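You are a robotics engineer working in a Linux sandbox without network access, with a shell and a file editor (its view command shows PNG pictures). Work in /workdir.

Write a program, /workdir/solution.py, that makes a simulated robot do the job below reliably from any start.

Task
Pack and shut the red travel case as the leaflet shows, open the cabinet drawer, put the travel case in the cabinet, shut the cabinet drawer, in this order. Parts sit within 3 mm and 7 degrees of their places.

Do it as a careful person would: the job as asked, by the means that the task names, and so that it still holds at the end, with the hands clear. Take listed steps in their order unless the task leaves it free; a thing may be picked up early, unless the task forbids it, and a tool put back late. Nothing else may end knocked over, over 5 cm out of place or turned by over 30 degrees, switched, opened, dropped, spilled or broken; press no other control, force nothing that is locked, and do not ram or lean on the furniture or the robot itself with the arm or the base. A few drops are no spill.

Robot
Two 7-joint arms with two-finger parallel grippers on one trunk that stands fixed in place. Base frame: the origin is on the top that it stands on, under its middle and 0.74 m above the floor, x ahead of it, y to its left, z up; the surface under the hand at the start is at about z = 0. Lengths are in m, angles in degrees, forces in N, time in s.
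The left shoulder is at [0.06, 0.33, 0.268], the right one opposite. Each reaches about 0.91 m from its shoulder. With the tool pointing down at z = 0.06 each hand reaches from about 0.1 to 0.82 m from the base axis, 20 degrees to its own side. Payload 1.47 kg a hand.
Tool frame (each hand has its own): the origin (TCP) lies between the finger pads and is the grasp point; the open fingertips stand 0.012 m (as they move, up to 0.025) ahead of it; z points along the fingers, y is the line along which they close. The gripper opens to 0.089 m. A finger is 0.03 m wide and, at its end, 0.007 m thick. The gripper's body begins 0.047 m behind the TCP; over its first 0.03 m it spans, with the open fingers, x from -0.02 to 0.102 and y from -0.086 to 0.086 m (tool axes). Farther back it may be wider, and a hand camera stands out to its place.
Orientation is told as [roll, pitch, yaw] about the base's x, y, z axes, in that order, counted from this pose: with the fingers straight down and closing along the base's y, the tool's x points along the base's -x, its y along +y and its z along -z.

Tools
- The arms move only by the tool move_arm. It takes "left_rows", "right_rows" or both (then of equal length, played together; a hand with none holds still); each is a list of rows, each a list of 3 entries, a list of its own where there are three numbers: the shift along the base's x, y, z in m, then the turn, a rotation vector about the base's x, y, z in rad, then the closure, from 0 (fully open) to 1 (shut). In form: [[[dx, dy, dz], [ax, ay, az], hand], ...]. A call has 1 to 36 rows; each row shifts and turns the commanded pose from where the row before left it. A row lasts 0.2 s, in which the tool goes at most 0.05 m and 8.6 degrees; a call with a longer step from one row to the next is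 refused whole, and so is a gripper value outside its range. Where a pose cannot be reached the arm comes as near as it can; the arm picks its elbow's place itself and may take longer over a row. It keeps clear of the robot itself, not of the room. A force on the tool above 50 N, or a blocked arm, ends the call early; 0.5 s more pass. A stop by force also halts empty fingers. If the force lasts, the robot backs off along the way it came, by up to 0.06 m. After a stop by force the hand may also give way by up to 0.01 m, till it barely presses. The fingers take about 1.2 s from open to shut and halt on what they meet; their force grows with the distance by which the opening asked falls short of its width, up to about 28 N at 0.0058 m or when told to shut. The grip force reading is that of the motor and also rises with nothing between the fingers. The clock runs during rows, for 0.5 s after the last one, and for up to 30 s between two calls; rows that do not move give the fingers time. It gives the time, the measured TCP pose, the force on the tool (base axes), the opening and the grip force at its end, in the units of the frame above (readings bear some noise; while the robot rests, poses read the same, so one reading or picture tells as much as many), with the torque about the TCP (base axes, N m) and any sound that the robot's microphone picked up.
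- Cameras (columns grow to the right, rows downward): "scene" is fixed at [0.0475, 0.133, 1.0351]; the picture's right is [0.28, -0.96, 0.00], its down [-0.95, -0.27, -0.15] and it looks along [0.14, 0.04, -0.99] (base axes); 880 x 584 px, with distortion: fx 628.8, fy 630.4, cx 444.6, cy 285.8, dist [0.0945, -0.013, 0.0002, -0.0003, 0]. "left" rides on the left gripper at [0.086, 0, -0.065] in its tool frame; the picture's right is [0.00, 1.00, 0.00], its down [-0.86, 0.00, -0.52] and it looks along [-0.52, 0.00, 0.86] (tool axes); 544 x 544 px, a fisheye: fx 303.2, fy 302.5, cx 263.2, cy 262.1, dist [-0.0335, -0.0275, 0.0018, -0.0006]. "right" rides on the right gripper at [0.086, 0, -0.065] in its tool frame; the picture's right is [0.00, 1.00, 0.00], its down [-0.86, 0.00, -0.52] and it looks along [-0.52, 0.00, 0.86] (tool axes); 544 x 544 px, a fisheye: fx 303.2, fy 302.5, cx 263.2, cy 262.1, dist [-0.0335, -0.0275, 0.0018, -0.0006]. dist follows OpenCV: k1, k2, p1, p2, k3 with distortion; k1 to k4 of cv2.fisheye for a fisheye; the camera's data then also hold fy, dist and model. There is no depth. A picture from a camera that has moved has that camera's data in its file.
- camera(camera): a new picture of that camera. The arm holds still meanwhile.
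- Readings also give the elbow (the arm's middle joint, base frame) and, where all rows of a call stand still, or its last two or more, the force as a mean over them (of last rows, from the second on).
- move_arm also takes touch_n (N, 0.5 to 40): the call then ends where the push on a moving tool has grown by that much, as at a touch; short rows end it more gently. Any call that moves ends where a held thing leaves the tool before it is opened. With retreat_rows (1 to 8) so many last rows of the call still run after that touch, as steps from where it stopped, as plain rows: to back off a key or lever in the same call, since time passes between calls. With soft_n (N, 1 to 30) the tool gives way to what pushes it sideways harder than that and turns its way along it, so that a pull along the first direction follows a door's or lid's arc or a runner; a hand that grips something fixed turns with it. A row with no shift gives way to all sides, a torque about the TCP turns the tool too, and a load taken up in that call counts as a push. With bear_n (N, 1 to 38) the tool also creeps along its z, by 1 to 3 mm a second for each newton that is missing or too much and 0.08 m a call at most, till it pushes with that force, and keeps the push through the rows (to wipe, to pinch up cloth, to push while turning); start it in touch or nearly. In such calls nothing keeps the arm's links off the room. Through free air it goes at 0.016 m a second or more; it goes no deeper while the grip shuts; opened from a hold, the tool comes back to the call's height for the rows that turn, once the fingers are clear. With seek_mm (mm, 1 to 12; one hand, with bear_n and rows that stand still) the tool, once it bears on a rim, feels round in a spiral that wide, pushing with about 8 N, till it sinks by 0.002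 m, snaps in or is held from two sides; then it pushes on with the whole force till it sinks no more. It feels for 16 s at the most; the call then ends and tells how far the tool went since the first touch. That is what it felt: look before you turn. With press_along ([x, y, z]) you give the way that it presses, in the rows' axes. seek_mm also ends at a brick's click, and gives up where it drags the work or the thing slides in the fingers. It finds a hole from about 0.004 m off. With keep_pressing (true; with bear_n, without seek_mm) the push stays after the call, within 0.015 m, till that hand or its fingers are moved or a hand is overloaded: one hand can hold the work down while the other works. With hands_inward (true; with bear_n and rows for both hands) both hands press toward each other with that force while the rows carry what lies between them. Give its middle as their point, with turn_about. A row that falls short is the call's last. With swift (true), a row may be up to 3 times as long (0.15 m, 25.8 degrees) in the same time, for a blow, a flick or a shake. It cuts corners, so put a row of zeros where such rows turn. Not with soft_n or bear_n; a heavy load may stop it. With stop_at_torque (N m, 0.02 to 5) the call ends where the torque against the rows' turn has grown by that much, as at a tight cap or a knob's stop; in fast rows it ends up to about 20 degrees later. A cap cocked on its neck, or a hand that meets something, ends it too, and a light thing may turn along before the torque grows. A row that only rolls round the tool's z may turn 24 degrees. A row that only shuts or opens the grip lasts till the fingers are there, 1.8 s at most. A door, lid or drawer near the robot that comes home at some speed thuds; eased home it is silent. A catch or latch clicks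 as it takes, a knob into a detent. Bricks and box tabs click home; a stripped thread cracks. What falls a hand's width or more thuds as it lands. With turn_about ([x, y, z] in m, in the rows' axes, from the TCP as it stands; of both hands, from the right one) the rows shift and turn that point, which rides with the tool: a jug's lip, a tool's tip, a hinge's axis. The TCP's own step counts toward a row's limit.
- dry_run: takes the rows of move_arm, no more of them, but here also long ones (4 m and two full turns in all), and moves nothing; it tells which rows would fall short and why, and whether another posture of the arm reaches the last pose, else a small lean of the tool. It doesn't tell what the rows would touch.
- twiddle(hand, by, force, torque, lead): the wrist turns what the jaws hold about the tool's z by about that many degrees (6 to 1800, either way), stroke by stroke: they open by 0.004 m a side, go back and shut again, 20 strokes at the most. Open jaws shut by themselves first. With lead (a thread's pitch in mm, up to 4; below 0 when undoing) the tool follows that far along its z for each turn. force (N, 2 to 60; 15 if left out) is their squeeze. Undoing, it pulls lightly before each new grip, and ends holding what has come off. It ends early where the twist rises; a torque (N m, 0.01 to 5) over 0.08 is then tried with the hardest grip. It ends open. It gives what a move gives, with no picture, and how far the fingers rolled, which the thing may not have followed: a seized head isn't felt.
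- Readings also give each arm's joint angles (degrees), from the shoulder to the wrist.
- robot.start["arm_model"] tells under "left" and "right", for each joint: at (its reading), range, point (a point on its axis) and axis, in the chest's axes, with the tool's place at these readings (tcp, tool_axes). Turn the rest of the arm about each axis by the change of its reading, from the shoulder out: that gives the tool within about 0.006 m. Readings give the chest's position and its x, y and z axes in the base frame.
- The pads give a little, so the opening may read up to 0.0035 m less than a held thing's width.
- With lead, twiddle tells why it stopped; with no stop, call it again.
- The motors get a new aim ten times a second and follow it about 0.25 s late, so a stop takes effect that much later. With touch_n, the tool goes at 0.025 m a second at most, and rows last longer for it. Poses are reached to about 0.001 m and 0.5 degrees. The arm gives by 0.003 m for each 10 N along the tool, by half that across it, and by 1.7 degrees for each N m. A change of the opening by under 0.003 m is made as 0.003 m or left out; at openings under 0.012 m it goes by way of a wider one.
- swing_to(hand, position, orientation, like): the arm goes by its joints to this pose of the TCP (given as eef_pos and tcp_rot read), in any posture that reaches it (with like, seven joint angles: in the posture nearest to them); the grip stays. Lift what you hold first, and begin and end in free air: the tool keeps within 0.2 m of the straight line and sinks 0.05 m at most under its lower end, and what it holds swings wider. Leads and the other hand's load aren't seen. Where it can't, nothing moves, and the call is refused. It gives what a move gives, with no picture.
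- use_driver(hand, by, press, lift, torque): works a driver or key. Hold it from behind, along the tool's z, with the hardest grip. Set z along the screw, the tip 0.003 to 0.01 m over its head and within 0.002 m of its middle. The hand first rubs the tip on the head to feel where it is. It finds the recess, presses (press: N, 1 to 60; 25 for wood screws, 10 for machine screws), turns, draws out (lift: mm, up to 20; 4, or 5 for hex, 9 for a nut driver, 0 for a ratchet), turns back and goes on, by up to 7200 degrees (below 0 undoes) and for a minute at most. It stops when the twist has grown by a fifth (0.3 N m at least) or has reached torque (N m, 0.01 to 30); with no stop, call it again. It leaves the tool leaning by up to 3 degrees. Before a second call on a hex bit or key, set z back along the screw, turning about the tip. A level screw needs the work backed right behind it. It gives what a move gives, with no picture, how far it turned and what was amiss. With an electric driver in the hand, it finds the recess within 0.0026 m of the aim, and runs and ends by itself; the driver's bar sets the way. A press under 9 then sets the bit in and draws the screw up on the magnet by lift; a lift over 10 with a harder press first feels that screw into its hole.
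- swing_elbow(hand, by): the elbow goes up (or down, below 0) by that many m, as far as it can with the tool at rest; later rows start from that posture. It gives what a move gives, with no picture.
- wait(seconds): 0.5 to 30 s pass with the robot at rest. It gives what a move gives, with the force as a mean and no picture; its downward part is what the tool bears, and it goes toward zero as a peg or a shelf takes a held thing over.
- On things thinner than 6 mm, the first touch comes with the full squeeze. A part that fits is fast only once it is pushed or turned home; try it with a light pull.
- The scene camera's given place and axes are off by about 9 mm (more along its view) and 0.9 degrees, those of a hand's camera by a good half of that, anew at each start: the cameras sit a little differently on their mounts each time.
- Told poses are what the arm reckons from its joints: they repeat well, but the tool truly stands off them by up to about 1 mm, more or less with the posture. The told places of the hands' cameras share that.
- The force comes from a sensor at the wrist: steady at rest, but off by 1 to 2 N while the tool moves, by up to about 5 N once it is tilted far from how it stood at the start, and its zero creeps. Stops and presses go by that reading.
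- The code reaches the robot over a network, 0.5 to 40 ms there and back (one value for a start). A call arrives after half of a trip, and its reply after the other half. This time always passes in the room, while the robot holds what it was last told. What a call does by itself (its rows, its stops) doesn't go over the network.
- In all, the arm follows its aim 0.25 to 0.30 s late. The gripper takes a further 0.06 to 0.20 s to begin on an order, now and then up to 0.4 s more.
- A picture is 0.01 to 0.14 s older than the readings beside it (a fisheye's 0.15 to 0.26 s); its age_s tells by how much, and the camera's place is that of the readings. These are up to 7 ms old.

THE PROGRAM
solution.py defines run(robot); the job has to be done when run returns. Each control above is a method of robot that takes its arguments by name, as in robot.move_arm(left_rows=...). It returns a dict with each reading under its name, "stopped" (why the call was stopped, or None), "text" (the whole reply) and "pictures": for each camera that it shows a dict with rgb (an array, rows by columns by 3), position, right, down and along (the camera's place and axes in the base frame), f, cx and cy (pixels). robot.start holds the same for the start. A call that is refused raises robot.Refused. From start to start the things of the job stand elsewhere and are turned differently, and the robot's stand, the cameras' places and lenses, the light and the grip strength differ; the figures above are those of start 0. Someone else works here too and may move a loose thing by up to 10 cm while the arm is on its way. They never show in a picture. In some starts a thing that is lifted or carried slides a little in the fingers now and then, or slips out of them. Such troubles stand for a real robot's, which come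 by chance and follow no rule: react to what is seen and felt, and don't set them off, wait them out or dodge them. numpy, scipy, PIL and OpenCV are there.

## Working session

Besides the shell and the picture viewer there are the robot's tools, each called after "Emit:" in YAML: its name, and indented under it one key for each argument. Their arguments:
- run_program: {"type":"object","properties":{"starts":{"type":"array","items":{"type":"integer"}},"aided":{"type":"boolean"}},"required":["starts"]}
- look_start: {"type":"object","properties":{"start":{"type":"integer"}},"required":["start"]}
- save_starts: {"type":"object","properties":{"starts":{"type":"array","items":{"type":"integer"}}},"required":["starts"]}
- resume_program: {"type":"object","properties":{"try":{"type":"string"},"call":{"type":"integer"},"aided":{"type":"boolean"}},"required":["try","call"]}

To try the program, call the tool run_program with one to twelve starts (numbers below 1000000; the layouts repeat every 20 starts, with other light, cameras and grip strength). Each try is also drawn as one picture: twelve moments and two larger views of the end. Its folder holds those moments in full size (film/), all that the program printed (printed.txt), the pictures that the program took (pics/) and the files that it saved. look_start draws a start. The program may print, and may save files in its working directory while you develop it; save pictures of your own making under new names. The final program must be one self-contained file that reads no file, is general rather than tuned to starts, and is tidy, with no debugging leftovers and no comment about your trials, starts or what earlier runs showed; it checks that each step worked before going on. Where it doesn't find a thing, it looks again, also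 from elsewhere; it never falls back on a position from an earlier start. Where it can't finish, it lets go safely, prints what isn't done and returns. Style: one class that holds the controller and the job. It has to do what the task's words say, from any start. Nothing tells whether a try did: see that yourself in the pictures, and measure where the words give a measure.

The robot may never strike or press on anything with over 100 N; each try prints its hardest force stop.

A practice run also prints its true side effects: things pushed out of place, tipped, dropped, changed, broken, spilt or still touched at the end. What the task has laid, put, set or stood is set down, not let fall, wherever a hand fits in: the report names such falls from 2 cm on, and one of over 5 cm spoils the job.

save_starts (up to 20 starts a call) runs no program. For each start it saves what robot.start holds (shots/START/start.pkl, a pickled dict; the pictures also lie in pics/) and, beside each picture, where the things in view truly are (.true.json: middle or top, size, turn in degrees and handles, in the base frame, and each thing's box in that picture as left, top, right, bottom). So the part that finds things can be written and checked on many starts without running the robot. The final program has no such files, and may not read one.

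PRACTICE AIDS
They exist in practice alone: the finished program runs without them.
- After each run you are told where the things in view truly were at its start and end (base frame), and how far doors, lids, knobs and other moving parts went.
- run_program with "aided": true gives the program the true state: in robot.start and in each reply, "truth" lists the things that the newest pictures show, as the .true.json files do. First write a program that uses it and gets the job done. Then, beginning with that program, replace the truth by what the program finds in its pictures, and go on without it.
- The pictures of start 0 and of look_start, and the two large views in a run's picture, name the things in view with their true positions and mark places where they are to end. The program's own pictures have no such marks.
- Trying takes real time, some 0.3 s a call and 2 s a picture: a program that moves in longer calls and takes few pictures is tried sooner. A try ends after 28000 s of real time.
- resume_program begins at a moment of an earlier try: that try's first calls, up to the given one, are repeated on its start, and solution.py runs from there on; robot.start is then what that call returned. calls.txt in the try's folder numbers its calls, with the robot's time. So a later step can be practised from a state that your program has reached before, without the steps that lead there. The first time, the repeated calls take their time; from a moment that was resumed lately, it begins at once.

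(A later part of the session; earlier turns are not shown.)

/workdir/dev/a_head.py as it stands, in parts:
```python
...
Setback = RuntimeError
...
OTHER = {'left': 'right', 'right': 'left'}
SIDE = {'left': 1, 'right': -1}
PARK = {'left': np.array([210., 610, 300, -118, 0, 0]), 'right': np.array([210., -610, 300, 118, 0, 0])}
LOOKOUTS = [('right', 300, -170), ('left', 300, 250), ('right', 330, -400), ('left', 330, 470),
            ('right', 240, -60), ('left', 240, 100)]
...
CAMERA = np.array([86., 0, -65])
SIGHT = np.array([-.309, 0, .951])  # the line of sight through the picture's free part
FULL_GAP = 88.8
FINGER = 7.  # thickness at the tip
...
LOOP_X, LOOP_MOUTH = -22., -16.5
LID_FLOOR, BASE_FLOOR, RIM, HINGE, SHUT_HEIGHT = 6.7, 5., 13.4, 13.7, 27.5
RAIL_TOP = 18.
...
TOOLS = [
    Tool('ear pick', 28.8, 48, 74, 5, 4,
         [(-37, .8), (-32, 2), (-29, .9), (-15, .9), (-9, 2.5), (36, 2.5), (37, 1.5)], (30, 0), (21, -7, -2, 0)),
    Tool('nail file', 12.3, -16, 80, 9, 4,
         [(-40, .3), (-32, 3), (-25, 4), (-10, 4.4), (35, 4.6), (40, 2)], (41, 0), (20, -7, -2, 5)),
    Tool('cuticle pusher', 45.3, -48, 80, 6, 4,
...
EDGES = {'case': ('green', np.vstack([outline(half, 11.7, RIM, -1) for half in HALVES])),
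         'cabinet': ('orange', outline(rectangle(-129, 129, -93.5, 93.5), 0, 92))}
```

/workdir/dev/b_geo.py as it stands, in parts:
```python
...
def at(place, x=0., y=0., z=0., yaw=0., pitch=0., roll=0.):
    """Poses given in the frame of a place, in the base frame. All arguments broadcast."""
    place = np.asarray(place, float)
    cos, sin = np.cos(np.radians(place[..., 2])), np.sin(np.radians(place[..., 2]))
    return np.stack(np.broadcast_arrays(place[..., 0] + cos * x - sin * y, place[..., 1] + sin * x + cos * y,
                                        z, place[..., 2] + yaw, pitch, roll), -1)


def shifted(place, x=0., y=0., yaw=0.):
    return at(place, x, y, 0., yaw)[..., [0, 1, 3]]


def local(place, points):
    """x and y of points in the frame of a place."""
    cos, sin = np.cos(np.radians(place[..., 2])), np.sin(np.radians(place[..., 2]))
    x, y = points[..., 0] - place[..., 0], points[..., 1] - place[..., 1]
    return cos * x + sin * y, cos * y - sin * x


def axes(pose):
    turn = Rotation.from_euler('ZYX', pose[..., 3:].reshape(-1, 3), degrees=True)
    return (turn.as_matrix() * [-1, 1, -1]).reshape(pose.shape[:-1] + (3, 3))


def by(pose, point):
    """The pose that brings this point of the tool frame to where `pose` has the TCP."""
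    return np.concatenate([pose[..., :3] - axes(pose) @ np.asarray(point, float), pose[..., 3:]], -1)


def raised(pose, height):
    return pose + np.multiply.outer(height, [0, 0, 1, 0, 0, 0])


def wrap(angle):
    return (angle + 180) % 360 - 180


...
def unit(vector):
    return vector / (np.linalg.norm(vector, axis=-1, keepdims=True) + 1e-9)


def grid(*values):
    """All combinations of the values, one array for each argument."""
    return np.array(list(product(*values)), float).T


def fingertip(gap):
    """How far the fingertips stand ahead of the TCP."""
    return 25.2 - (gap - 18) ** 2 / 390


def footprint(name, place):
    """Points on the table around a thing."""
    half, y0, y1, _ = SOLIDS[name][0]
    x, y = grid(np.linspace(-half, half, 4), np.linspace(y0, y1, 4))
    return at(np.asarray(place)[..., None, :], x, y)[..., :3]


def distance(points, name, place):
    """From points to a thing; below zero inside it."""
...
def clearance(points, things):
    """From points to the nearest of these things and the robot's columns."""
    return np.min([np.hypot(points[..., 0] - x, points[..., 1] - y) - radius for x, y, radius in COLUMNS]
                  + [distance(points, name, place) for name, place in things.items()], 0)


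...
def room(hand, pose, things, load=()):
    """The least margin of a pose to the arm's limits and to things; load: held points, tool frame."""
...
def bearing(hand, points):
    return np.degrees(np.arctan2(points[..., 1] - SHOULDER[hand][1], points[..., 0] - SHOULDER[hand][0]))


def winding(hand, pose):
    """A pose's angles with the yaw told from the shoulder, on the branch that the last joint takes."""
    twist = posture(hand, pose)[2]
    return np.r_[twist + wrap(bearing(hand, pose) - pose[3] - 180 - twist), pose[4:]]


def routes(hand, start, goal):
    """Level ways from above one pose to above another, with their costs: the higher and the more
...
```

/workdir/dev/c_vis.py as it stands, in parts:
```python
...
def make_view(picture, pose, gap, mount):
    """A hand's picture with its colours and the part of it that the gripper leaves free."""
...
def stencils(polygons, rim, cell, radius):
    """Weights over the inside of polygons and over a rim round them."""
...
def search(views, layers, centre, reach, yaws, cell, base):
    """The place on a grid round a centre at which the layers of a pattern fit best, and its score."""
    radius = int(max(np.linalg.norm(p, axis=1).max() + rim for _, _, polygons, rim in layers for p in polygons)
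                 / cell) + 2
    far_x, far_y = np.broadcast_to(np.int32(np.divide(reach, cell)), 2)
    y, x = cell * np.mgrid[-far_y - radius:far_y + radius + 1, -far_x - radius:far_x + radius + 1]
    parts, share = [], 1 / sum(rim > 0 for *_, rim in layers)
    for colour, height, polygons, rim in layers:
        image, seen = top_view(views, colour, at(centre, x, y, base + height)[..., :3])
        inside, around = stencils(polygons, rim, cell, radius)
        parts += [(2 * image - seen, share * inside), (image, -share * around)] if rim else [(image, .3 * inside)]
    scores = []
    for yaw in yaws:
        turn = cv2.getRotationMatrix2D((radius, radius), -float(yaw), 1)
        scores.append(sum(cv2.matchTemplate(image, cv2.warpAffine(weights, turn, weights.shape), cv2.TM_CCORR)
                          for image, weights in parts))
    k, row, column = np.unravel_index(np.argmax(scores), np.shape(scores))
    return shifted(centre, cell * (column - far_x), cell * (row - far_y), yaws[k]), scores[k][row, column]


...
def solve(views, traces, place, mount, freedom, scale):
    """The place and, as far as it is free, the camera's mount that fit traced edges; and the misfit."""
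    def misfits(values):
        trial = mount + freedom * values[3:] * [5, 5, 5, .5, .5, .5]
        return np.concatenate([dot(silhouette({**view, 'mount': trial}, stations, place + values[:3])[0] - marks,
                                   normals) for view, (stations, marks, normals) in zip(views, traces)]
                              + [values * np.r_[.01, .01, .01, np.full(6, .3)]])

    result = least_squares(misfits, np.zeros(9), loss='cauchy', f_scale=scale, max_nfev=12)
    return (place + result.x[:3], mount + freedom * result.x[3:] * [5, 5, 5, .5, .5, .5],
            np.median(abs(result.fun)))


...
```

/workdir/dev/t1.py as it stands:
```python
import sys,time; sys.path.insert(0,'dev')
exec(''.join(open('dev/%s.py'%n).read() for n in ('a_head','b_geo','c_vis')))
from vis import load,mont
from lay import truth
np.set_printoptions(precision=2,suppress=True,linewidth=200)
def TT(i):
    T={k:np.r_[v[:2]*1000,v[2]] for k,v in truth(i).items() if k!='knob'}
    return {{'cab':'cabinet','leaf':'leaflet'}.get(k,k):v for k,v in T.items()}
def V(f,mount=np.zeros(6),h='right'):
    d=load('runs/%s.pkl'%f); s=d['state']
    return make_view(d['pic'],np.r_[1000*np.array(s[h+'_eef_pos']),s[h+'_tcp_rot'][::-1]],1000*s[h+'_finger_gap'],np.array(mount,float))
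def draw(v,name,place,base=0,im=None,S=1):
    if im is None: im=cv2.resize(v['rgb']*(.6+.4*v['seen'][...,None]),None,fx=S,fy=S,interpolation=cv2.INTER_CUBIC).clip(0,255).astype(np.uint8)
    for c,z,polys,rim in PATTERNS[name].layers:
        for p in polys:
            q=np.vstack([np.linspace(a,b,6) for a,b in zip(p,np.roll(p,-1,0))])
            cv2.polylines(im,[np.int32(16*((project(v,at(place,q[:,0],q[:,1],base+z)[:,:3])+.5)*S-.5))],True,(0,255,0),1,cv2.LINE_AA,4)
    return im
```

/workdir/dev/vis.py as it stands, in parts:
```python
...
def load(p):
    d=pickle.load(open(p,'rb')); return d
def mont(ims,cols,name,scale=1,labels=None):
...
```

View /workdir/v/a.png

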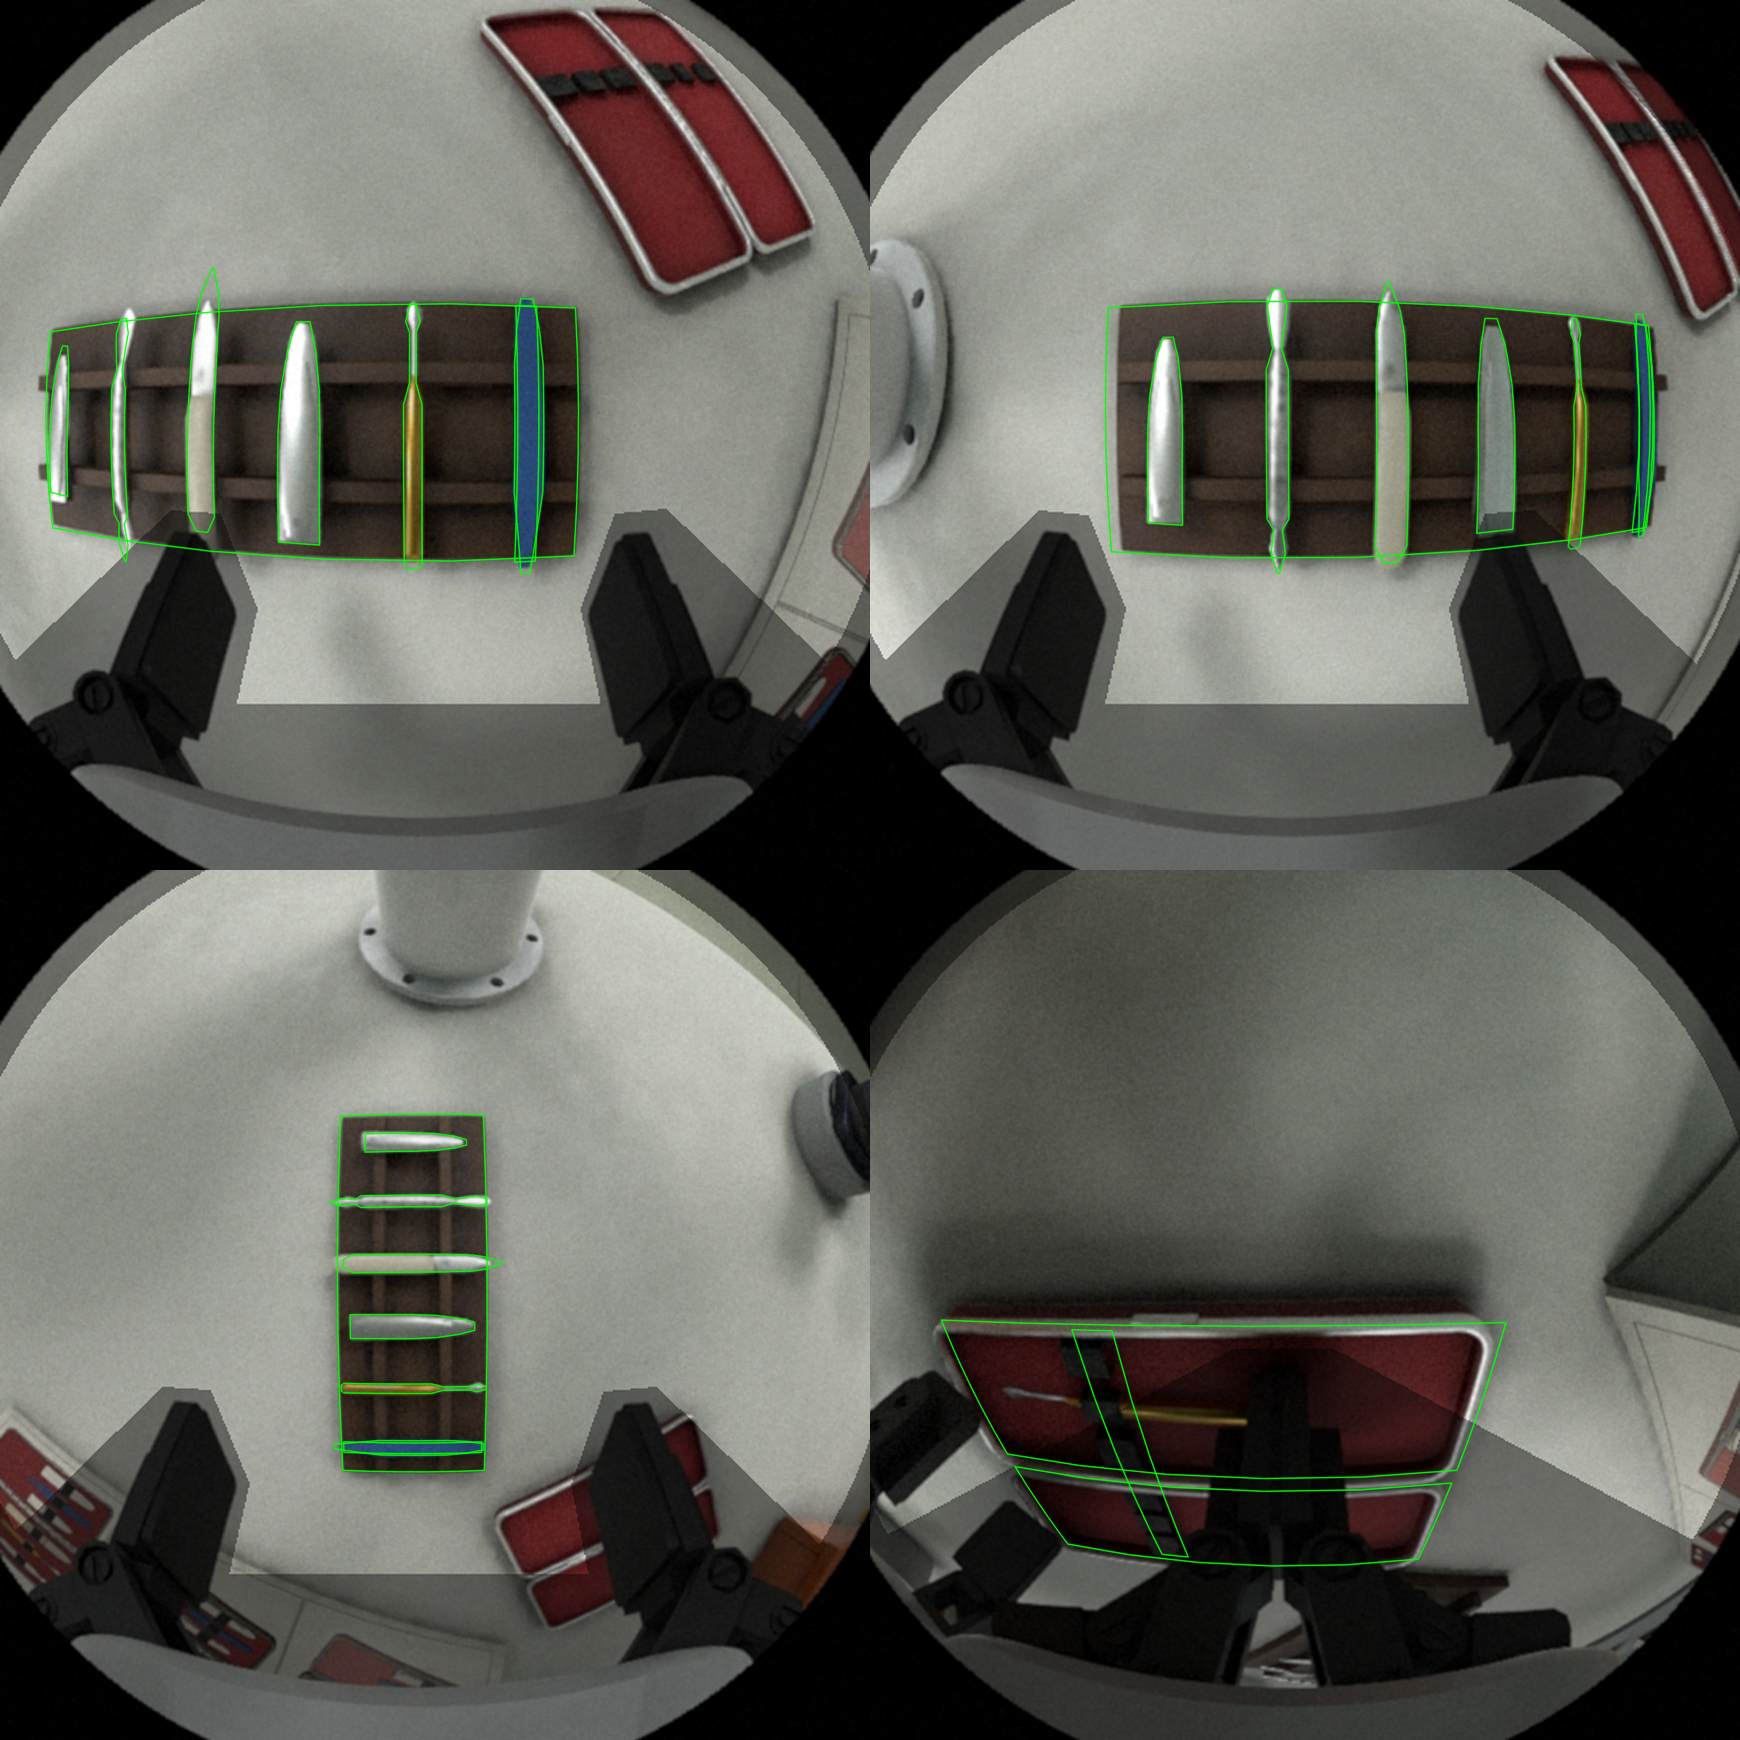

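```bash
cd /workdir && python - <<'E'
import re
s=open('dev/c_vis.py').read()
s=s.replace("""        inside, around = stencils(polygons, rim, cell, radius)
""","""        if colour == 'light':  # a light tool can't be told from the bare table behind it
            telling = 1 - cv2.morphologyEx(image, cv2.MORPH_OPEN, np.ones((int(8 / cell) * 2 + 1,) * 2))
            image, seen = image * telling, seen * telling
        inside, around = stencils(polygons, rim, cell, radius)
""")
s=s.replace("max_nfev=12","max_nfev=10 * len(views)")
open('dev/c_vis.py','w').write(s)
E
cat > dev/d_plan.py <<'E'

# ----------------------------------------------------------------- where the hands have to go

def sighting(point, span, yaw, pitch):
    """Poses from which the camera sees a point at that distance."""
    return by(at([*point[:2], 0], 0, 0, point[2], yaw, pitch), CAMERA + span * SIGHT)


def hinge_grip(case, x, flip):
    return at(case, x, 0, 34, flip)


def rest_grip(rest, end, flip):
    """Across the ends of the rails."""
    return at(rest, 0, 103 * end, 32, 90 + flip)


def holder(case, z):
    """With the fingertips on the rims at the case's front end."""
    return at(case, -81, 0, z, 0, -25)


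def standby(case):
    return at(case, -135, 0, 140, 0, -15)


def lid_grip(case, lifted, side):
    """With a corner of the fingertips on the lid's end wall, when the lid is lifted by that angle."""
    cos, sin = np.cos(np.radians(lifted)), np.sin(np.radians(lifted))
    pitch = side * (46 + 8 * side - lifted)
    return by(at(case, 68.7, 36 * cos + 5.2 * sin, HINGE + 36 * sin - 5.2 * cos, 90 * side, pitch),
              [-15 * side, 0, 25.2])


def astride(case, ajar, flip):
    """The pose and gap with a finger on either side of the edge of a lid that is ajar by that angle."""
    cos, sin = np.cos(np.radians(ajar)), np.sin(np.radians(ajar))
    gap = (6 * cos + HINGE) / sin + 5
    return at(case, 35, gap / 2 - 57 * cos - 2.5, HINGE + 57 * sin - 6 + fingertip(gap), flip), gap


def body_grip(shut, base, flip, pitch):
    """Across the shut case, down over the walls of its lower half."""
    return by(at(shut, 0, 0, base + 8.5, flip, pitch), [0, 0, fingertip(56)])


def drawer_grips():
    """Grips in the drawer's frame, as (pose, gap before, width, least opening of the drawer)."""
    knob = [(by(at([0, 0, 0], 0, -114, 44, 90 * side, -side * lean, roll), [0, 0, 12]), 45, 22, 0)
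            for side, lean, roll in product((1, -1), (10, 25), (0, 20, -20, 35, -35))]
    panel = [(by(at([0, 0, 0], x, -83.5, 64, flip, pitch), [0, 0, 25]), 30, 12, 50)
             for x, flip, pitch in product((0, 70, -70), (0, 180), (0, 25))]
    return knob + panel


def packing_room(case, things):
    """The least margin of both hands' work at the open case."""
    work = [('left', holder(case, 32)), ('left', standby(case)), ('right', at(case, 41, 0, 75))]
    work += [('right', at(case, x, y, 32, yaw)) for y in (-40, 40) for x, yaw in ((45, 0), (55, -90), (12, -90))]
    return np.min([room(hand, pose, things) for hand, pose in work]
                  + [clearance(footprint('case', case), things).min(-1)], 0)


def lid_room(hand, side, case, things):
    poses = [lid_grip(case, lifted, side) for lifted in range(0, 103, 17)]
    return np.min([room(hand, pose, things) for pose in poses + [at(case, 0, -30, 40, 90)]], 0)


def picking_room(rest, things):
    return np.min([room('right', at(rest, 35, y, z), things) for y in (-80, 0, 80) for z in (43, 90)], 0)


def sweep(start, goal):
    """Places along a straight slide, in the last but one axis."""
    return start + np.linspace(0, 1, 7)[:, None] * (goal - start)[..., None, :]


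def spots(yaws):
    return grid(range(150, 451, 20), range(-260, 261, 20), yaws).T

E
cat > dev/e_job.py <<'E'

class Job:
    """The controller of the two arms and the steps of the job."""

    def __init__(self, robot):
        self.robot = robot
        self.readings = robot.start
        self.aim = {hand: self.pose(hand) for hand in SIDE}
        self.opening = {hand: self.gap(hand) for hand in SIDE}
        self.mount = {hand: np.zeros(6) for hand in SIDE}
        self.load = {hand: [] for hand in SIDE}  # points of what a hand holds, in its tool frame
        self.level = 0.  # the table's height as the right arm tells it
        self.things = {}  # the places of all that stands on the table
        self.home = None  # where the rest belongs, once it is moved aside
        self.laid = set()  # the tools that have left the rest

    # ------------------------------------------------------------------------------ controller

    def pose(self, hand):
        return np.r_[1000 * np.array(self.readings[hand + '_eef_pos']), self.readings[hand + '_tcp_rot'][::-1]]

    def gap(self, hand):
        return 1000 * self.readings[hand + '_finger_gap']

    def rows(self, hand, poses, pace, turn_pace):
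        rows, last = [], self.aim[hand]
        closure = float(np.clip(1 - self.opening[hand] / FULL_GAP, 0, 1))
        for pose in poses:
            shift, turn = pose[:3] - last[:3], Rotation.from_matrix(axes(pose) @ axes(last).T).as_rotvec()
            count = int(max(np.linalg.norm(shift) / pace, np.degrees(np.linalg.norm(turn)) / turn_pace)) + 1
            rows += [[(shift / count / 1000).tolist(), (turn / count).tolist(), closure]] * count
            last = pose
        return rows

    def move(self, hand, poses, pace=45., touch=None):
        """Go through poses at so many mm a row. With touch, stop at that force and tell whether it came."""
        poses = np.atleast_2d(poses)
        rows = self.rows(hand, poses, pace, min(pace, 8.3))
        self.aim[hand] = poses[-1]
        for first in range(0, len(rows), 36):
            limits = {'touch_n': touch} if touch else {}
            reply = self.readings = self.robot.move_arm(**{hand + '_rows': rows[first:first + 36]}, **limits)
            if reply['stopped'] or 'short by' in reply['text']:
                self.aim[hand] = self.pose(hand)
                if touch and 'touch' in str(reply['stopped']):
                    return True
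                raise Setback(f"the {hand} arm stopped: {reply['stopped'] or 'out of reach'}")
        return False

    def trim(self, hand):
        """Take out what the tool still stands off its aim."""
        goal, self.aim[hand] = self.aim[hand], self.pose(hand)
        self.move(hand, goal)

    def fingers(self, hand, gap):
        if gap != self.opening[hand]:
            self.opening[hand] = gap
            self.move(hand, self.aim[hand])
        return self.gap(hand)

    def reaches(self, hand, poses):
        poses = poses[np.unique(np.linspace(0, len(poses) - 1, 36).round().astype(int))]
        return 'short' not in self.robot.dry_run(**{hand + '_rows': self.rows(hand, poses, np.inf, np.inf)})['text']

    def travel(self, hand, goal, then=(), pace=45.):
        """Go to a pose over the top of things, if that and the poses to follow are in reach."""
        ways = [(cost - min(room(hand, way, self.things, self.load[hand]).min(), 10), way)
                for way, cost in routes(hand, self.aim[hand], goal)]
        for _, way in sorted(ways, key=lambda entry: entry[0])[:3]:
            if self.reaches(hand, np.array([*way, goal, *then])):
                self.move(hand, [*way, goal], pace)
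                return True
        return False

    def approach(self, hand, plans, without=(), cost=0., pace=45.):
        """Of several plans (option, step, pose), go to the start of the best one and give its index."""
        plans = np.array(plans, ndmin=3)
        turn = np.array([abs(winding(hand, plan[0]) - winding(hand, self.aim[hand])).max() for plan in plans])
        margins = room(hand, plans, self.obstacles(*without)).min(1)
        for index in np.argsort(cost + turn / 30 - np.minimum(margins, 15))[:6]:
            if margins[index] > -12 and self.travel(hand, plans[index, 0], plans[index, 1:], pace):
                return index
        raise Setback(f'the {hand} arm finds no way there')

    def obstacles(self, *without):
        return {name: place for name, place in self.things.items() if name not in without}

    def park(self, hand):
        if np.linalg.norm(self.aim[hand][:3] - PARK[hand][:3]) > 20:
            self.approach(hand, PARK[hand])

    def grasp(self, hand, pose, gap, width):
        """Come down on a thing with the fingers at that gap, and close them on its width."""
        self.fingers(hand, gap)
        if self.move(hand, pose, 5, touch=3):
            raise Setback('the fingers met something on the way down')
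        if not max(width - 4, .8) < self.fingers(hand, 0) < width + 2.5:
            self.release(hand, gap)
            raise Setback('the grip missed')

    def release(self, hand, gap, rise=40):
        self.load[hand] = []
        self.fingers(hand, gap)
        self.move(hand, raised(self.aim[hand], np.array([12, rise])), 12)

    def take_along(self, hand, name):
        """Count a thing to the hand that has grasped it, no longer to the table."""
        points = footprint(name, self.things[name])
        self.load[hand] = (points - self.aim[hand][:3]) @ axes(self.aim[hand])
        return self.things.pop(name)

    def let_go(self):
        """Set down what is held where it is, and lift the hands off."""
        for hand in SIDE:
            self.aim[hand] = self.pose(hand)
            if len(self.load[hand]):
                self.move(hand, raised(self.aim[hand], 27 - self.aim[hand][2]), 4, touch=3)
            if self.aim[hand][2] < 110 or len(self.load[hand]):
                self.release(hand, self.gap(hand) + 8 if self.opening[hand] == 0 else self.opening[hand], 60)

    # --------------------------------------------------------------------------------- looking

    def picture(self, hand):
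        self.readings = self.robot.wait(seconds=.6)
        picture = self.robot.camera(camera=hand)['pictures'][hand]
        return make_view(picture, self.pose(hand), self.gap(hand), self.mount[hand])

    def look(self, hand, point, span, yaw=None):
        """A view of a point from above: with the hand near that yaw, else with the least turn."""
        turn, pitch = grid(range(-180, 180, 20), (18, 0, 35))
        poses = sighting(point, span, turn + (self.aim[hand][3] if yaw is None else yaw), pitch)
        self.approach(hand, poses[:, None], cost=abs(pitch - 18) / 4 + abs(turn) / 8 * (yaw is not None))
        return self.picture(hand)

    def locate(self, hand, name, span=160, base=0.):
        """Look closely at a thing, following it if it has been moved. Gives the last view."""
        for attempt in range(4):
            known = self.things[name]
            view = self.look(hand, [*known[:2], base + 10], span + 150 * (attempt % 2))
            if self.recognise(view, name, 60 + 100 * (attempt % 2), base):
                if attempt % 2 == 0 and np.linalg.norm(self.things[name][:2] - known[:2]) < 30:
                    return view
        raise Setback(f'the {name} is not to be seen')

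    def recognise(self, view, name, reach, base=0.):
        """Update the place of a thing from a view, if it shows there."""
        place, score = match([view], name, self.things[name], reach, 60, base)
        found = score > .3 and (fit(view, name, place, not view['mount'].any()) if name in EDGES else (place,))
        if found:
            self.things[name] = found[0]
        return bool(found)

    def survey(self):
        """Find the things from high above, from more places as long as one is missing."""
        views = [make_view(self.robot.start['pictures'][hand], self.aim[hand], self.gap(hand), self.mount[hand])
                 for hand in SIDE] if self.readings is self.robot.start else []
        for hand in SIDE:
            self.move(hand, raised(self.aim[hand], max(330 - self.aim[hand][2], 0)))
        for count, (hand, x, y) in enumerate(LOOKOUTS):
            if count > 1:
                self.park(OTHER[hand])
            azimuth = bearing(hand, np.array([x, y]))
            self.readings = self.robot.swing_to(hand=hand, position=[x / 1000, y / 1000, .33], orientation=[0, 15, 180],
                                                like=[-SIDE[hand] * azimuth, -30, 0, 110, 0, 80, -SIDE[hand] * azimuth])
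            self.aim[hand] = self.pose(hand)
            views.append(self.picture(hand))
            if count > 0:
                found = {name: match(views, name, np.array([400., 0, -90]), (600, 350), spread)
                         for name, spread in (('case', 180), ('rest', 180), ('cabinet', 80), ('leaflet', 60))}
                self.things = {name: place for name, (place, score) in found.items() if score > .25}
                if len(self.things) == len(found):
                    self.things['drawer'] = self.things['cabinet']
                    return
        raise Setback('not seen: ' + ', '.join(name for name in found if name not in self.things))

    def calibrate(self, hand):
        """Find how the hand's camera truly sits, from views of the open case from all sides."""
        self.park(OTHER[hand])
        self.mount[hand][:] = 0
        self.locate(hand, 'case', 190)
        views, traces = [], []
        for twist, span, pitch in ((270, 160, 5), (180, 220, 40), (90, 160, 18), (150, 150, -5)):
            point = np.r_[self.things['case'][:2], 10]
            turn, lean = grid((0, 20, -20, 45, -45), (0, 12, -12, 25, -25))
            poses = sighting(point, span, bearing(hand, point) - twist + turn, pitch + lean)
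            self.approach(hand, poses[:, None], cost=abs(turn) / 8 + abs(lean) / 4)
            views.append(self.picture(hand))
            found = fit(views[-1], 'case', match(views[-1:], 'case', self.things['case'], 20, 5)[0], 1)
            if not found:
                raise Setback('the case does not show clearly')
            traces.append(found[1])
        place, mount, misfit = solve(views, traces, self.things['case'], self.mount[hand], 1, .5)
        if misfit > .45:
            raise Setback('the views of the case disagree')
        self.things['case'], self.mount[hand][:] = place, mount

    # ----------------------------------------------------------------------------- making room

    def plan_table(self):
        """Places for the case and the rest at which the hands have room, moving both little."""
        fixed, case, rest = self.obstacles('case', 'rest'), self.things['case'], self.things['rest']
        cases = np.vstack([case, spots(range(-140, -39, 10))])
        case_worth = np.minimum(packing_room(cases, fixed), 22) - 100 * (abs(wrap(cases[:, 2] + 90)) > 51)
        case_worth += np.clip(np.max([lid_room('right', side, cases, fixed) for side in (1, -1)], 0), 0, 15) / 5
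        case_worth[0] += 4
        rests = np.vstack([rest, rest + grid(range(-100, 241, 20), range(-300, 161, 20), range(-60, 61, 20)).T])
        rests = rests[(picking_room(rests, fixed) > 0) | (np.arange(len(rests)) == 0)]
        slides = sweep(rest, rests)
        dragging = np.max([room('right', rest_grip(slides, end, flip), fixed).min(1)
                           for end, flip in product((1, -1), (0, 180))], 0)
        dragging = np.minimum(dragging, clearance(footprint('rest', slides[:, 1:]), fixed).min((1, 2)) + 5)
        dragging[0] = np.inf
        rest_worth = np.minimum(np.minimum(picking_room(rests, fixed), dragging), 22)
        rest_worth -= np.linalg.norm(rests - rest, axis=1) / 50
        rest_worth[0] += 8
        cases, case_worth = cases[case_worth > 0], case_worth[case_worth > 0]
        keep = np.argsort(-rest_worth)[:300]
        rests, rest_worth = rests[keep], rest_worth[keep]
        if not len(cases):
            raise Setback('there is no room to work at the case')
        apart = np.array([distance(footprint('case', cases), 'rest', place).min(-1) for place in rests])
        worth = rest_worth[:, None] + case_worth + np.minimum(apart - 30, 0)
        r, c = np.unravel_index(worth.argmax(), worth.shape)
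        return cases[c], rests[r]

    def arrange(self):
        """Bring the case and the rest to where the two hands can work on them."""
        self.park('left')
        self.locate('right', 'rest', 230)
        case, rest = self.plan_table()
        if np.linalg.norm(rest - self.things['rest']) > 1:
            swept = footprint('rest', sweep(self.things['rest'], rest)).reshape(-1, 3)
            if distance(swept, 'case', self.things['case']).min() < 15:
                asides = np.vstack([case, spots(case[2:])])
                free = np.min([distance(swept, 'case', asides[:, None]).min(-1) - 10,
                               room('right', hinge_grip(asides, 0, 0), self.obstacles('case')),
                               clearance(footprint('case', asides), self.obstacles('case')).min(-1)], 0)
                self.move_case(asides[np.argmax(np.minimum(free, 15) - np.linalg.norm(asides - case, axis=1) / 50)])
            self.drag_rest(rest)
        self.move_case(case)

    def move_case(self, goal):
        """Carry the open case by its hinge, beside the tools if it holds any."""
        for _ in range(3):
            self.locate('right', 'case')
            off = self.things['case'] - goal
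            if np.linalg.norm(off[:2]) < 8 and abs(wrap(off[2])) < 5:
                return
            x, flip = grid((38,) if self.laid else (0, 38, -48), (0, 180))
            here, there = hinge_grip(self.things['case'], x, flip), hinge_grip(goal, x, flip)
            plans = np.stack([raised(here, 25), here], 1)
            ending = np.minimum(room('right', there, self.obstacles('case')), 15)
            index = self.approach('right', plans, ['case'], abs(x) / 10 - ending)
            self.grasp('right', here[index], 26, 7)
            self.carry('right', 'case', goal, there[index], 15)
            self.release('right', 22)
        raise Setback('the case does not stay where it is put')

    def carry(self, hand, name, goal, pose, height):
        """Lift the grasped case, take it to a place and lower it till it stands."""
        width = self.gap(hand)
        self.take_along(hand, name)
        try:
            self.move(hand, raised(self.aim[hand], 12), 5)
            self.approach(hand, raised(pose, height), [name, 'drawer', 'cabinet'], pace=25)
            if abs(self.gap(hand) - width) > 3:
                raise Setback('the case has slipped')
            self.move(hand, raised(pose, -2), 3, touch=3)
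        finally:
            self.things[name] = goal + np.r_[self.aim[hand][:2] - pose[:2], self.aim[hand][3] - pose[3]]

    def drag_rest(self, goal):
        """Slide the rest over the table by the end of its rails."""
        for _ in range(3):
            self.locate('right', 'rest', 230)
            start = self.things['rest']
            if np.linalg.norm(start - goal) < 8:
                return
            plans = [rest_grip(sweep(start, goal), end, flip) for end, flip in product((1, -1), (0, 180))]
            plan = plans[self.approach('right', [[raised(plan[0], 30), *plan] for plan in plans], ['rest'])]
            self.grasp('right', plan[0], 62, 41)
            self.home = start if self.home is None else self.home
            self.things['rest'] = goal
            self.move('right', plan, 5, touch=12)
            self.release('right', 55)
        raise Setback('the rest does not stay where it is put')

    # --------------------------------------------------------------------------------- packing

    def feel_level(self):
        """Touch the floor of the case, to know heights as the right arm tells them."""
        self.fingers('right', 0)
        pose = at(self.things['case'], 35, -29, BASE_FLOOR + fingertip(0))
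        self.approach('right', [raised(pose, 20), pose], ['case'])
        self.move('right', raised(pose, 6), 5, touch=3)
        if not self.move('right', raised(pose, -5), 1, touch=2) or self.pose('right')[2] > pose[2] + 4:
            raise Setback('the floor of the case is not where it seems')
        self.level = self.pose('right')[2] - pose[2]
        self.release('right', 30)

    def pack(self, tool):
        """Bring a tool from the rest under its loop."""
        if not self.stands_by():
            self.approach('left', standby(self.things['case']))
        if tool.name not in self.laid:
            self.pick(tool)
            self.lay(tool)
        self.push_home(tool)

    def stands_by(self):
        return np.linalg.norm(self.aim['left'][:3] - standby(self.things['case'])[:3]) < 30

    def pick(self, tool):
        grip_x, grip_z = tool.grip
        for _ in range(3):
            berth = shifted(self.things['rest'], 0, tool.berth)
            self.approach('right', at(berth, grip_x, 0, 90))
            self.fingers('right', tool.width + 14)
            view = self.picture('right')
            place, score = match([view], tool.name, berth, (8, 8), 10, RAIL_TOP)
            if score > .35:
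                break
            self.locate('right', 'rest', 230)
        else:
            raise Setback(f'the {tool.name} is not to be seen')
        self.things['rest'] = shifted(place, 0, -tool.berth) if False else self.things['rest']
        pose = at(place, grip_x, 0, RAIL_TOP + self.level + grip_z + fingertip(tool.width))
        self.move('right', raised(pose, 14), 15)
        self.grasp('right', pose, tool.width + 14, tool.width)
        self.load['right'] = [[x, 0, 25 + grip_z] for x in (grip_x + tool.length / 2, grip_x - tool.length / 2)]
        self.move('right', raised(pose, 20), 6)

    def tip_in_hand(self, view, tool):
        """The underside of the held tool's tip, in the tool frame."""
        pose, (grip_x, grip_z) = self.pose('right'), tool.grip
        depth = fingertip(tool.width) + grip_z
        held = np.r_[pose[:2], pose[3]]
        place, score = match([view], tool.name, shifted(held, -grip_x), (8, 2), 0, pose[2] - depth)
        if score < .25 or self.gap('right') < max(tool.width - 4, .8):
            raise Setback(f'the {tool.name} is not in the hand as it should be')
        x, y = local(held, shifted(place, -tool.length / 2))
        return np.array([-x, y, depth])

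    def lay(self, tool):
        """Slide the tip of the held tool into its loop and let it lie on the case's floor."""
        self.approach('right', at(self.things['case'], 41, tool.lane, 75), pace=35)
        view = self.picture('right')
        if not self.recognise(view, 'case', 20):
            self.locate('right', 'case', 190)
        tip = self.tip_in_hand(view, tool)
        floor = (LID_FLOOR if tool.lane > 0 else BASE_FLOOR) + self.level
        depth, first, last, skew = tool.feed

        def tip_at(inside, z, pitch, yaw=0):
            return by(at(self.things['case'], LOOP_MOUTH - inside, tool.lane, z, yaw, pitch), tip)

        self.move('right', tip_at(-3, floor + 4, first), 10)
        self.trim('right')
        self.move('right', tip_at(-3, floor - 1, first), 1, touch=1.5)
        if self.move('right', [tip_at(min(depth, 14), floor - .5, first, skew * .7),
                               tip_at(depth, floor - .3, last, skew)], 2, touch=5):
            self.move('right', raised(self.aim['right'], .5))
        self.laid.add(tool.name)
        self.release('right', max(12, tool.width + 3.5))

    def lie_of(self, view, tool):
        """The place of a tool in or near its lane, in the case's frame."""
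        case = self.things['case']
        place, score = match([view], tool.name, shifted(case, 0, tool.lane), (34, 5), 10,
                             LID_FLOOR if tool.lane > 0 else BASE_FLOOR)
        if score < .2:
            raise Setback(f'the {tool.name} is not in its lane')
        return np.r_[local(case, place), wrap(place[2] - case[2])]

    def push_home(self, tool):
        """Push a laid tool through its loop till it is seen to be in its place."""
        for _ in range(5):
            view = self.look('right', at(self.things['case'], -5, tool.lane, 10)[:3], 150)
            if not self.recognise(view, 'case', 30):
                view = self.locate('right', 'case')
            lie = self.lie_of(view, tool)
            if abs(lie[0] - LOOP_X) < 1.5 and abs(lie[1] - tool.lane) < 2 and abs(lie[2]) < 4.5:
                return
            self.push(tool, lie)
        raise Setback(f'the {tool.name} does not go into its place')

    def push(self, tool, lie):
        """While the left hand holds the case, push a tool's rear end with the back of a finger,
        steering it onto the middle of its lane. A rear end close to the wall is started with the
        other finger outside the wall."""
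        case = self.things['case']
        rear_x, rear_y, _ = shifted(lie, tool.length / 2)
        gap, goal = (0, LOOP_X + tool.length / 2) if rear_x < 50.5 else (24, 42)
        steer = np.clip(tool.lane - rear_y, -7, 7)
        y = np.sign(tool.lane) * np.clip(abs(tool.lane), 21 + abs(steer) / 2, 36 - abs(steer) / 2)
        z = (LID_FLOOR if tool.lane > 0 else BASE_FLOOR) + self.level + fingertip(gap) + .5
        behind = FINGER + gap / 2
        plans = np.array([at(case, np.array([rear_x + 1.5, rear_x + 1.5, (rear_x + 2 * goal) / 3, goal]) + behind,
                             y + steer * np.array([-.5, -.5, .5, .5]), z + np.array([15, 0, 0, 0]), yaw)
                          for yaw in (-90, 90)])
        plan = plans[self.approach('right', plans, ['case'])]
        self.fingers('right', gap)
        self.fingers('left', 58)
        self.approach('left', holder(case, 42), ['case'])
        if not self.move('left', holder(case, 27), 1.5, touch=3):
            raise Setback('the left hand missed the case')
        self.move('left', raised(self.aim['left'], -2.5))
        if self.move('right', plan[1], 2, touch=2):
            plan[2:, 2] = self.aim['right'][2] + .4
        self.move('right', plan[2:], 3, touch=12)
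        back = at(self.aim['right'][[0, 1, 3]], 0, 0, self.aim['right'][2])
        back[:2] += 2 * unit(plan[1, :2] - plan[3, :2])
        self.move('right', [back, raised(back, 25)], 12)
        self.move('left', [holder(case, 50), standby(case)], 25)

    # ------------------------------------------------------------------------------- the lid

    def shut_case(self):
        pass

    # --------------------------------------------------------------------------------- the job

    def steps(self):
        return [('find the things', self.survey),
                ("calibrate the right hand's camera", partial(self.calibrate, 'right')),
                ('make room to work', self.arrange),
                ('feel the height of the case', self.feel_level),
                ("calibrate the left hand's camera", partial(self.calibrate, 'left')),
                *[(f'pack the {tool.name}', partial(self.pack, tool)) for tool in TOOLS]]

    def run(self):
        steps = self.steps()
        for index, (name, step) in enumerate(steps):
            for _ in range(4):
                try:
                    step()
                    break
                except (Setback, self.robot.Refused) as setback:
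                    print(f'{name}: {setback}')
                    self.let_go()
            else:
                print('Not done: ' + ', '.join(name for name, _ in steps[index:]))
                return
        print('Done.')


def run(robot):
    Job(robot).run()
E
cat > dev/shim.py <<'E'


import pickle, time as _time, traceback
np.set_printoptions(precision=1, suppress=True, linewidth=200)
_match, _solve, _fit = match, solve, fit
def match(views, name, centre, reach, spread, base=0.):
    r = _match(views, name, centre, reach, spread, base)
    print('    match', name, r[0], 'd', np.r_[local(np.asarray(centre), r[0]), r[0][2] - centre[2]], '%.2f' % r[1])
    if 'n' in views[-1]:
        with open('marks.txt', 'a') as f: f.write(repr((views[-1]['n'], name, r[0].tolist(), float(base), float(r[1]), views[-1]['mount'].tolist())) + '\n')
    return r
def solve(views, *a):
    r = _solve(views, *a)
    if len(views) > 1: print('    solve', r[0], r[1].round(2).tolist(), '%.2f' % r[2])
    return r
def fit(view, name, place, freedom=0):
    r = _fit(view, name, place, freedom)
    print('    fit', name, r and (r[0], len(r[1][0])))
    return r
class Dbg(Job):
    n = 0
    def truth(self, reply):
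        t = reply.get('truth')
        if t:
            for x in (t['things'] if isinstance(t, dict) else t): self.T[x['name']] = x
    def picture(self, hand):
        self.readings = self.robot.wait(seconds=.6)
        reply = self.robot.camera(camera=hand); self.truth(reply)
        p = reply['pictures'][hand]; Dbg.n += 1
        v = make_view(p, self.pose(hand), self.gap(hand), self.mount[hand]); v['n'] = Dbg.n
        pickle.dump(({k: x for k, x in p.items() if k != 'rgb'}, cv2.imencode('.jpg', p['rgb'], [1, 97, cv2.IMWRITE_JPEG_SAMPLING_FACTOR, cv2.IMWRITE_JPEG_SAMPLING_FACTOR_444])[1], self.pose(hand), self.gap(hand), self.mount[hand], dict(self.things), dict(self.T)), open('v%03d.pkl' % Dbg.n, 'wb'))
        print('  pic', Dbg.n, hand, self.pose(hand), 'j', np.int32(self.readings[hand + '_joint angles']), 't=%.0f' % self.readings['time'])
        return v
    def move(self, hand, poses, pace=45., touch=None):
        r = super().move(hand, poses, pace, touch)
        snd = [l for l in self.readings['text'].split('\n') if 'sound' in l or 'thud' in l or 'click' in l]
        if touch or snd:
            c = self.things.get('case', self.things.get('shut case')); p = self.pose(hand)
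            print('    touch', hand, r, p, 'off', p[:3] - np.atleast_2d(poses)[-1][:3], 'F', np.array(self.readings[hand + '_ft_force']), 'gap %.1f' % self.gap(hand), snd or '', str(self.readings['stopped'])[:60] if r and VERB else '')
        return r
    def reaches(self, hand, poses):
        r = super().reaches(hand, poses)
        if not r: print('    dry run fails', hand, poses[0], poses[-1])
        return r
    def grasp(self, hand, pose, gap, width):
        try: super().grasp(hand, pose, gap, width)
        finally: print('    grasp', hand, self.pose(hand), 'gap %.1f' % self.gap(hand), width)
    def run(self):
        self.T = {}
        for name in SHOW:
            def wrapped(*a, _f=getattr(self, name), _n=name):
                r = _f(*a); print('  ' + _n, getattr(a[-1], 'name', '') if a else '', r); return r
            setattr(self, name, wrapped)
        super().run()
    def steps(self):
        def wrap_step(name, step):
            def f():
                print('==', name, 't=%.0f' % self.readings['time'], 'real %.0f' % (_time.time() - T0)); step()
                if name.startswith('feel'): print('  level', self.level)
            return name, f
        return [wrap_step(*s) for s in super().steps()][:STOP]
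SHOW = ['plan_table', 'tip_in_hand', 'lie_of']
def run(robot):
    global T0; T0 = _time.time()
    import sys, io
    log = open('log.txt', 'w'); out = sys.stdout
    class Tee:
        line = ''
        def write(s, t):
            log.write(t); log.flush(); s.line += t
            if s.line.endswith('\n'):
                if not s.line.startswith((' ', '==')): out.write(s.line)
                s.line = ''
        def flush(s): pass
    sys.stdout = Tee()
    try: Dbg(robot).run()
    finally: sys.stdout = out
E
cat > dev/mk.sh <<'E'
#!/bin/sh
# mk.sh final | mk.sh [STOP] [extra.py]
cd /workdir; cat dev/a_head.py dev/b_geo.py dev/c_vis.py dev/d_plan.py dev/e_job.py > dev/main.py
if [ "$1" = final ]; then cp dev/main.py solution.py; else (cat dev/main.py dev/shim.py; echo "STOP = ${1:-99}; VERB = True"; [ -n "$2" ] && cat $2) > solution.py; fi
python -c "import ast;ast.parse(open('solution.py').read())"
E
chmod +x dev/mk.sh; dev/mk.sh 1
sed -i "s/('a_head','b_geo','c_vis')/('a_head','b_geo','c_vis','d_plan','e_job')/" dev/t1.py
cat > dev/t3.py <<'E'
exec(open('dev/t1.py').read())
np.set_printoptions(precision=0)
for i in range(20):
    j=Job.__new__(Job); j.things=TT(i); j.things['drawer']=j.things['cabinet']
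    t=time.time(); c,r=j.plan_table(); f=j.obstacles('case','rest'); f2={**f,'rest':r}
    print(i,'case',c,'pack %.0f'%packing_room(c,f2),'lid',np.array([lid_room(h,s,c,f2) for h in SIDE for s in (1,-1)]),'rest',r,'d',r-j.things['rest'],'pick %.0f'%picking_room(r,f),'%.1fs'%(time.time()-t))
E
python dev/t3.py
```

```text
0 case [ 270.   80. -140.] pack 32 lid [-16. -16.  19. -12.] rest [206. -75. -98.] d [20.  0. 20.] pick 26 2.4s
1 case [ 330.  -40. -140.] pack 24 lid [-31. -10.  20. -10.] rest [ 322. -247.  -39.] d [ 40. -20.  20.] pick 24 1.8s
2 case [ 330.  -20. -140.] pack 41 lid [-15. -11.  20. -10.] rest [ 332. -219.  -41.] d [20.  0. 40.] pick 33 2.3s
3 case [ 230.  160. -120.] pack 45 lid [-45. -35.  20.  21.] rest [ 355. -171. -121.] d [0. 0. 0.] pick 44 3.1s
4 case [ 210.   80. -110.] pack 22 lid [-28. -26. -71. -74.] rest [ 298. -104. -111.] d [0. 0. 0.] pick 44 1.9s
5 case [ 330.  -40. -140.] pack 29 lid [-31. -10.  19. -10.] rest [ 369. -208.  -91.] d [20.  0.  0.] pick 30 2.3s
6 case [ 310. -140. -120.] pack 28 lid [-96. -34.  16. -19.] rest [ 358. -297.  -81.] d [0. 0. 0.] pick 10 1.9s
7 case [ 330. -180. -110.] pack 24 lid [-126.  -69.  -27.  -18.] rest [201. -44. -69.] d [ 40. 140.  20.] pick 24 1.9s
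8 case [ 270.   60. -140.] pack 26 lid [-11. -11.  20.  -3.] rest [ 322. -155. -103.] d [ 40.  40. -20.] pick 23 2.6s
9 case [ 310. -140. -120.] pack 31 lid [-96. -34. -10. -19.] rest [207. -32. -50.] d [ 60. 160.  40.] pick 24 1.9s
10 case [ 190.  -60. -110.] pack 23 lid [-91. -80. -37. -40.] rest [ 396. -186.  -95.] d [0. 0. 0.] pick 44 2.6s
11 case [ 310. -140. -120.] pack 33 lid [-96. -34.  16. -19.] rest [ 329. -347.  -56.] d [ 100. -120.   40.] pick 25 1.6s
12 case [ 310. -120. -110.] pack 36 lid [-66.  -8.  15.  -8.] rest [ 356. -292.  -82.] d [0. 0. 0.] pick 7 2.2s
13 case [ 330.  -40. -140.] pack 38 lid [-31. -10.  19. -10.] rest [ 408. -215.  -95.] d [0. 0. 0.] pick 27 3.2s
14 case [ 290.  -80. -100.] pack 24 lid [ -6. -22.  15.   0.] rest [ 438. -289. -126.] d [0. 0. 0.] pick 44 3.3s
15 case [ 370.  -40. -130.] pack 27 lid [-58.  -2.  -9.  20.] rest [ 252. -134. -132.] d [ 60.  60. -60.] pick 25 1.8s
16 case [ 310.  -20. -140.] pack 27 lid [ -6. -10.  13. -10.] rest [ 324. -223.  -38.] d [100.   0.  20.] pick 28 1.8s
17 case [ 210.  180. -120.] pack 26 lid [-73. -67.   6.  12.] rest [ 321. -223. -144.] d [ 20.  20. -20.] pick 25 2.3s
18 case [ 250. -100. -140.] pack 23 lid [-52. -49. -52. -75.] rest [ 326. -236.  -28.] d [160. -40.  60.] pick 40 1.8s
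19 case [ 210.  180. -120.] pack 32 lid [-73. -67.  12.  12.] rest [ 301. -200. -146.] d [ 40.  60. -60.] pick 24 1.8s
```

```bash
cd /workdir && python - <<'E'
s=open('dev/d_plan.py').read()
s=s.replace("""def standby(case):
    return at(case, -135, 0, 140, 0, -15)


""","").replace("('left', standby(case)), ","")
open('dev/d_plan.py','w').write(s)
s=open('dev/e_job.py').read()
s=s.replace("""        if not self.stands_by():
            self.approach('left', standby(self.things['case']))
""","""        self.park('left')
""").replace("""    def stands_by(self):
        return np.linalg.norm(self.aim['left'][:3] - standby(self.things['case'])[:3]) < 30

""","").replace("""        self.move('left', [holder(case, 50), standby(case)], 25)
""","""        self.move('left', holder(case, 50), 10)
        self.park('left')
""").replace("        self.things['rest'] = shifted(place, 0, -tool.berth) if False else self.things['rest']\n","")
s=s.replace("rest_worth -= np.linalg.norm(rests - rest, axis=1) / 50","rest_worth -= np.linalg.norm((rests - rest) * [1, 1, 3], axis=1) / 50")
open('dev/e_job.py','w').write(s)
E
cat > dev/sh.py <<'E'
# sh.py RUNDIR n n n ... [S=scale] [C=cols] [crop=x0,y0,x1,y1]: pictures of a run with their matches -> v/a.png
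exec(open('/workdir/dev/t1.py').read())
import pickle,glob,os
def LV(run,n):
    p,jpg,pose,gap,mount,things,T=pickle.load(open('%s/v%03d.pkl'%(run,n),'rb')); p['rgb']=cv2.imdecode(jpg,1)
    v=make_view(p,pose,gap,mount); v['things']=things; v['T']=T; v['pose']=pose; v['gap']=gap; return v
def RUN(a): return glob.glob('/workdir/runs/%03d_*'%int(a))[0]
if __name__=='__main__':
    run=RUN(sys.argv[1]); o=dict(a.split('=') for a in sys.argv[2:] if '=' in a); S=float(o.get('S',.8))
    marks=[eval(l) for l in open(run+'/marks.txt')] if os.path.exists(run+'/marks.txt') and 'raw' not in o else []
    ns=[int(a) for a in sys.argv[2:] if '=' not in a]; ims=[]
    for n in ns:
        v=LV(run,n); im=cv2.resize(v['rgb'],None,fx=S,fy=S,interpolation=cv2.INTER_CUBIC)
        for m in marks:
            if m[0]==n: draw(v,m[1],np.array(m[2]),m[3],im,S)
        if 'crop' in o: x0,y0,x1,y1=[int(S*int(k)) for k in o['crop'].split(',')]; im=im[y0:y1,x0:x1]
        ims.append(im)
    mont(ims,int(o.get('C',min(4,len(ims)))),'/workdir/v/a.png',labels=ns)
E
dev/mk.sh
```

```text
(no output)
```

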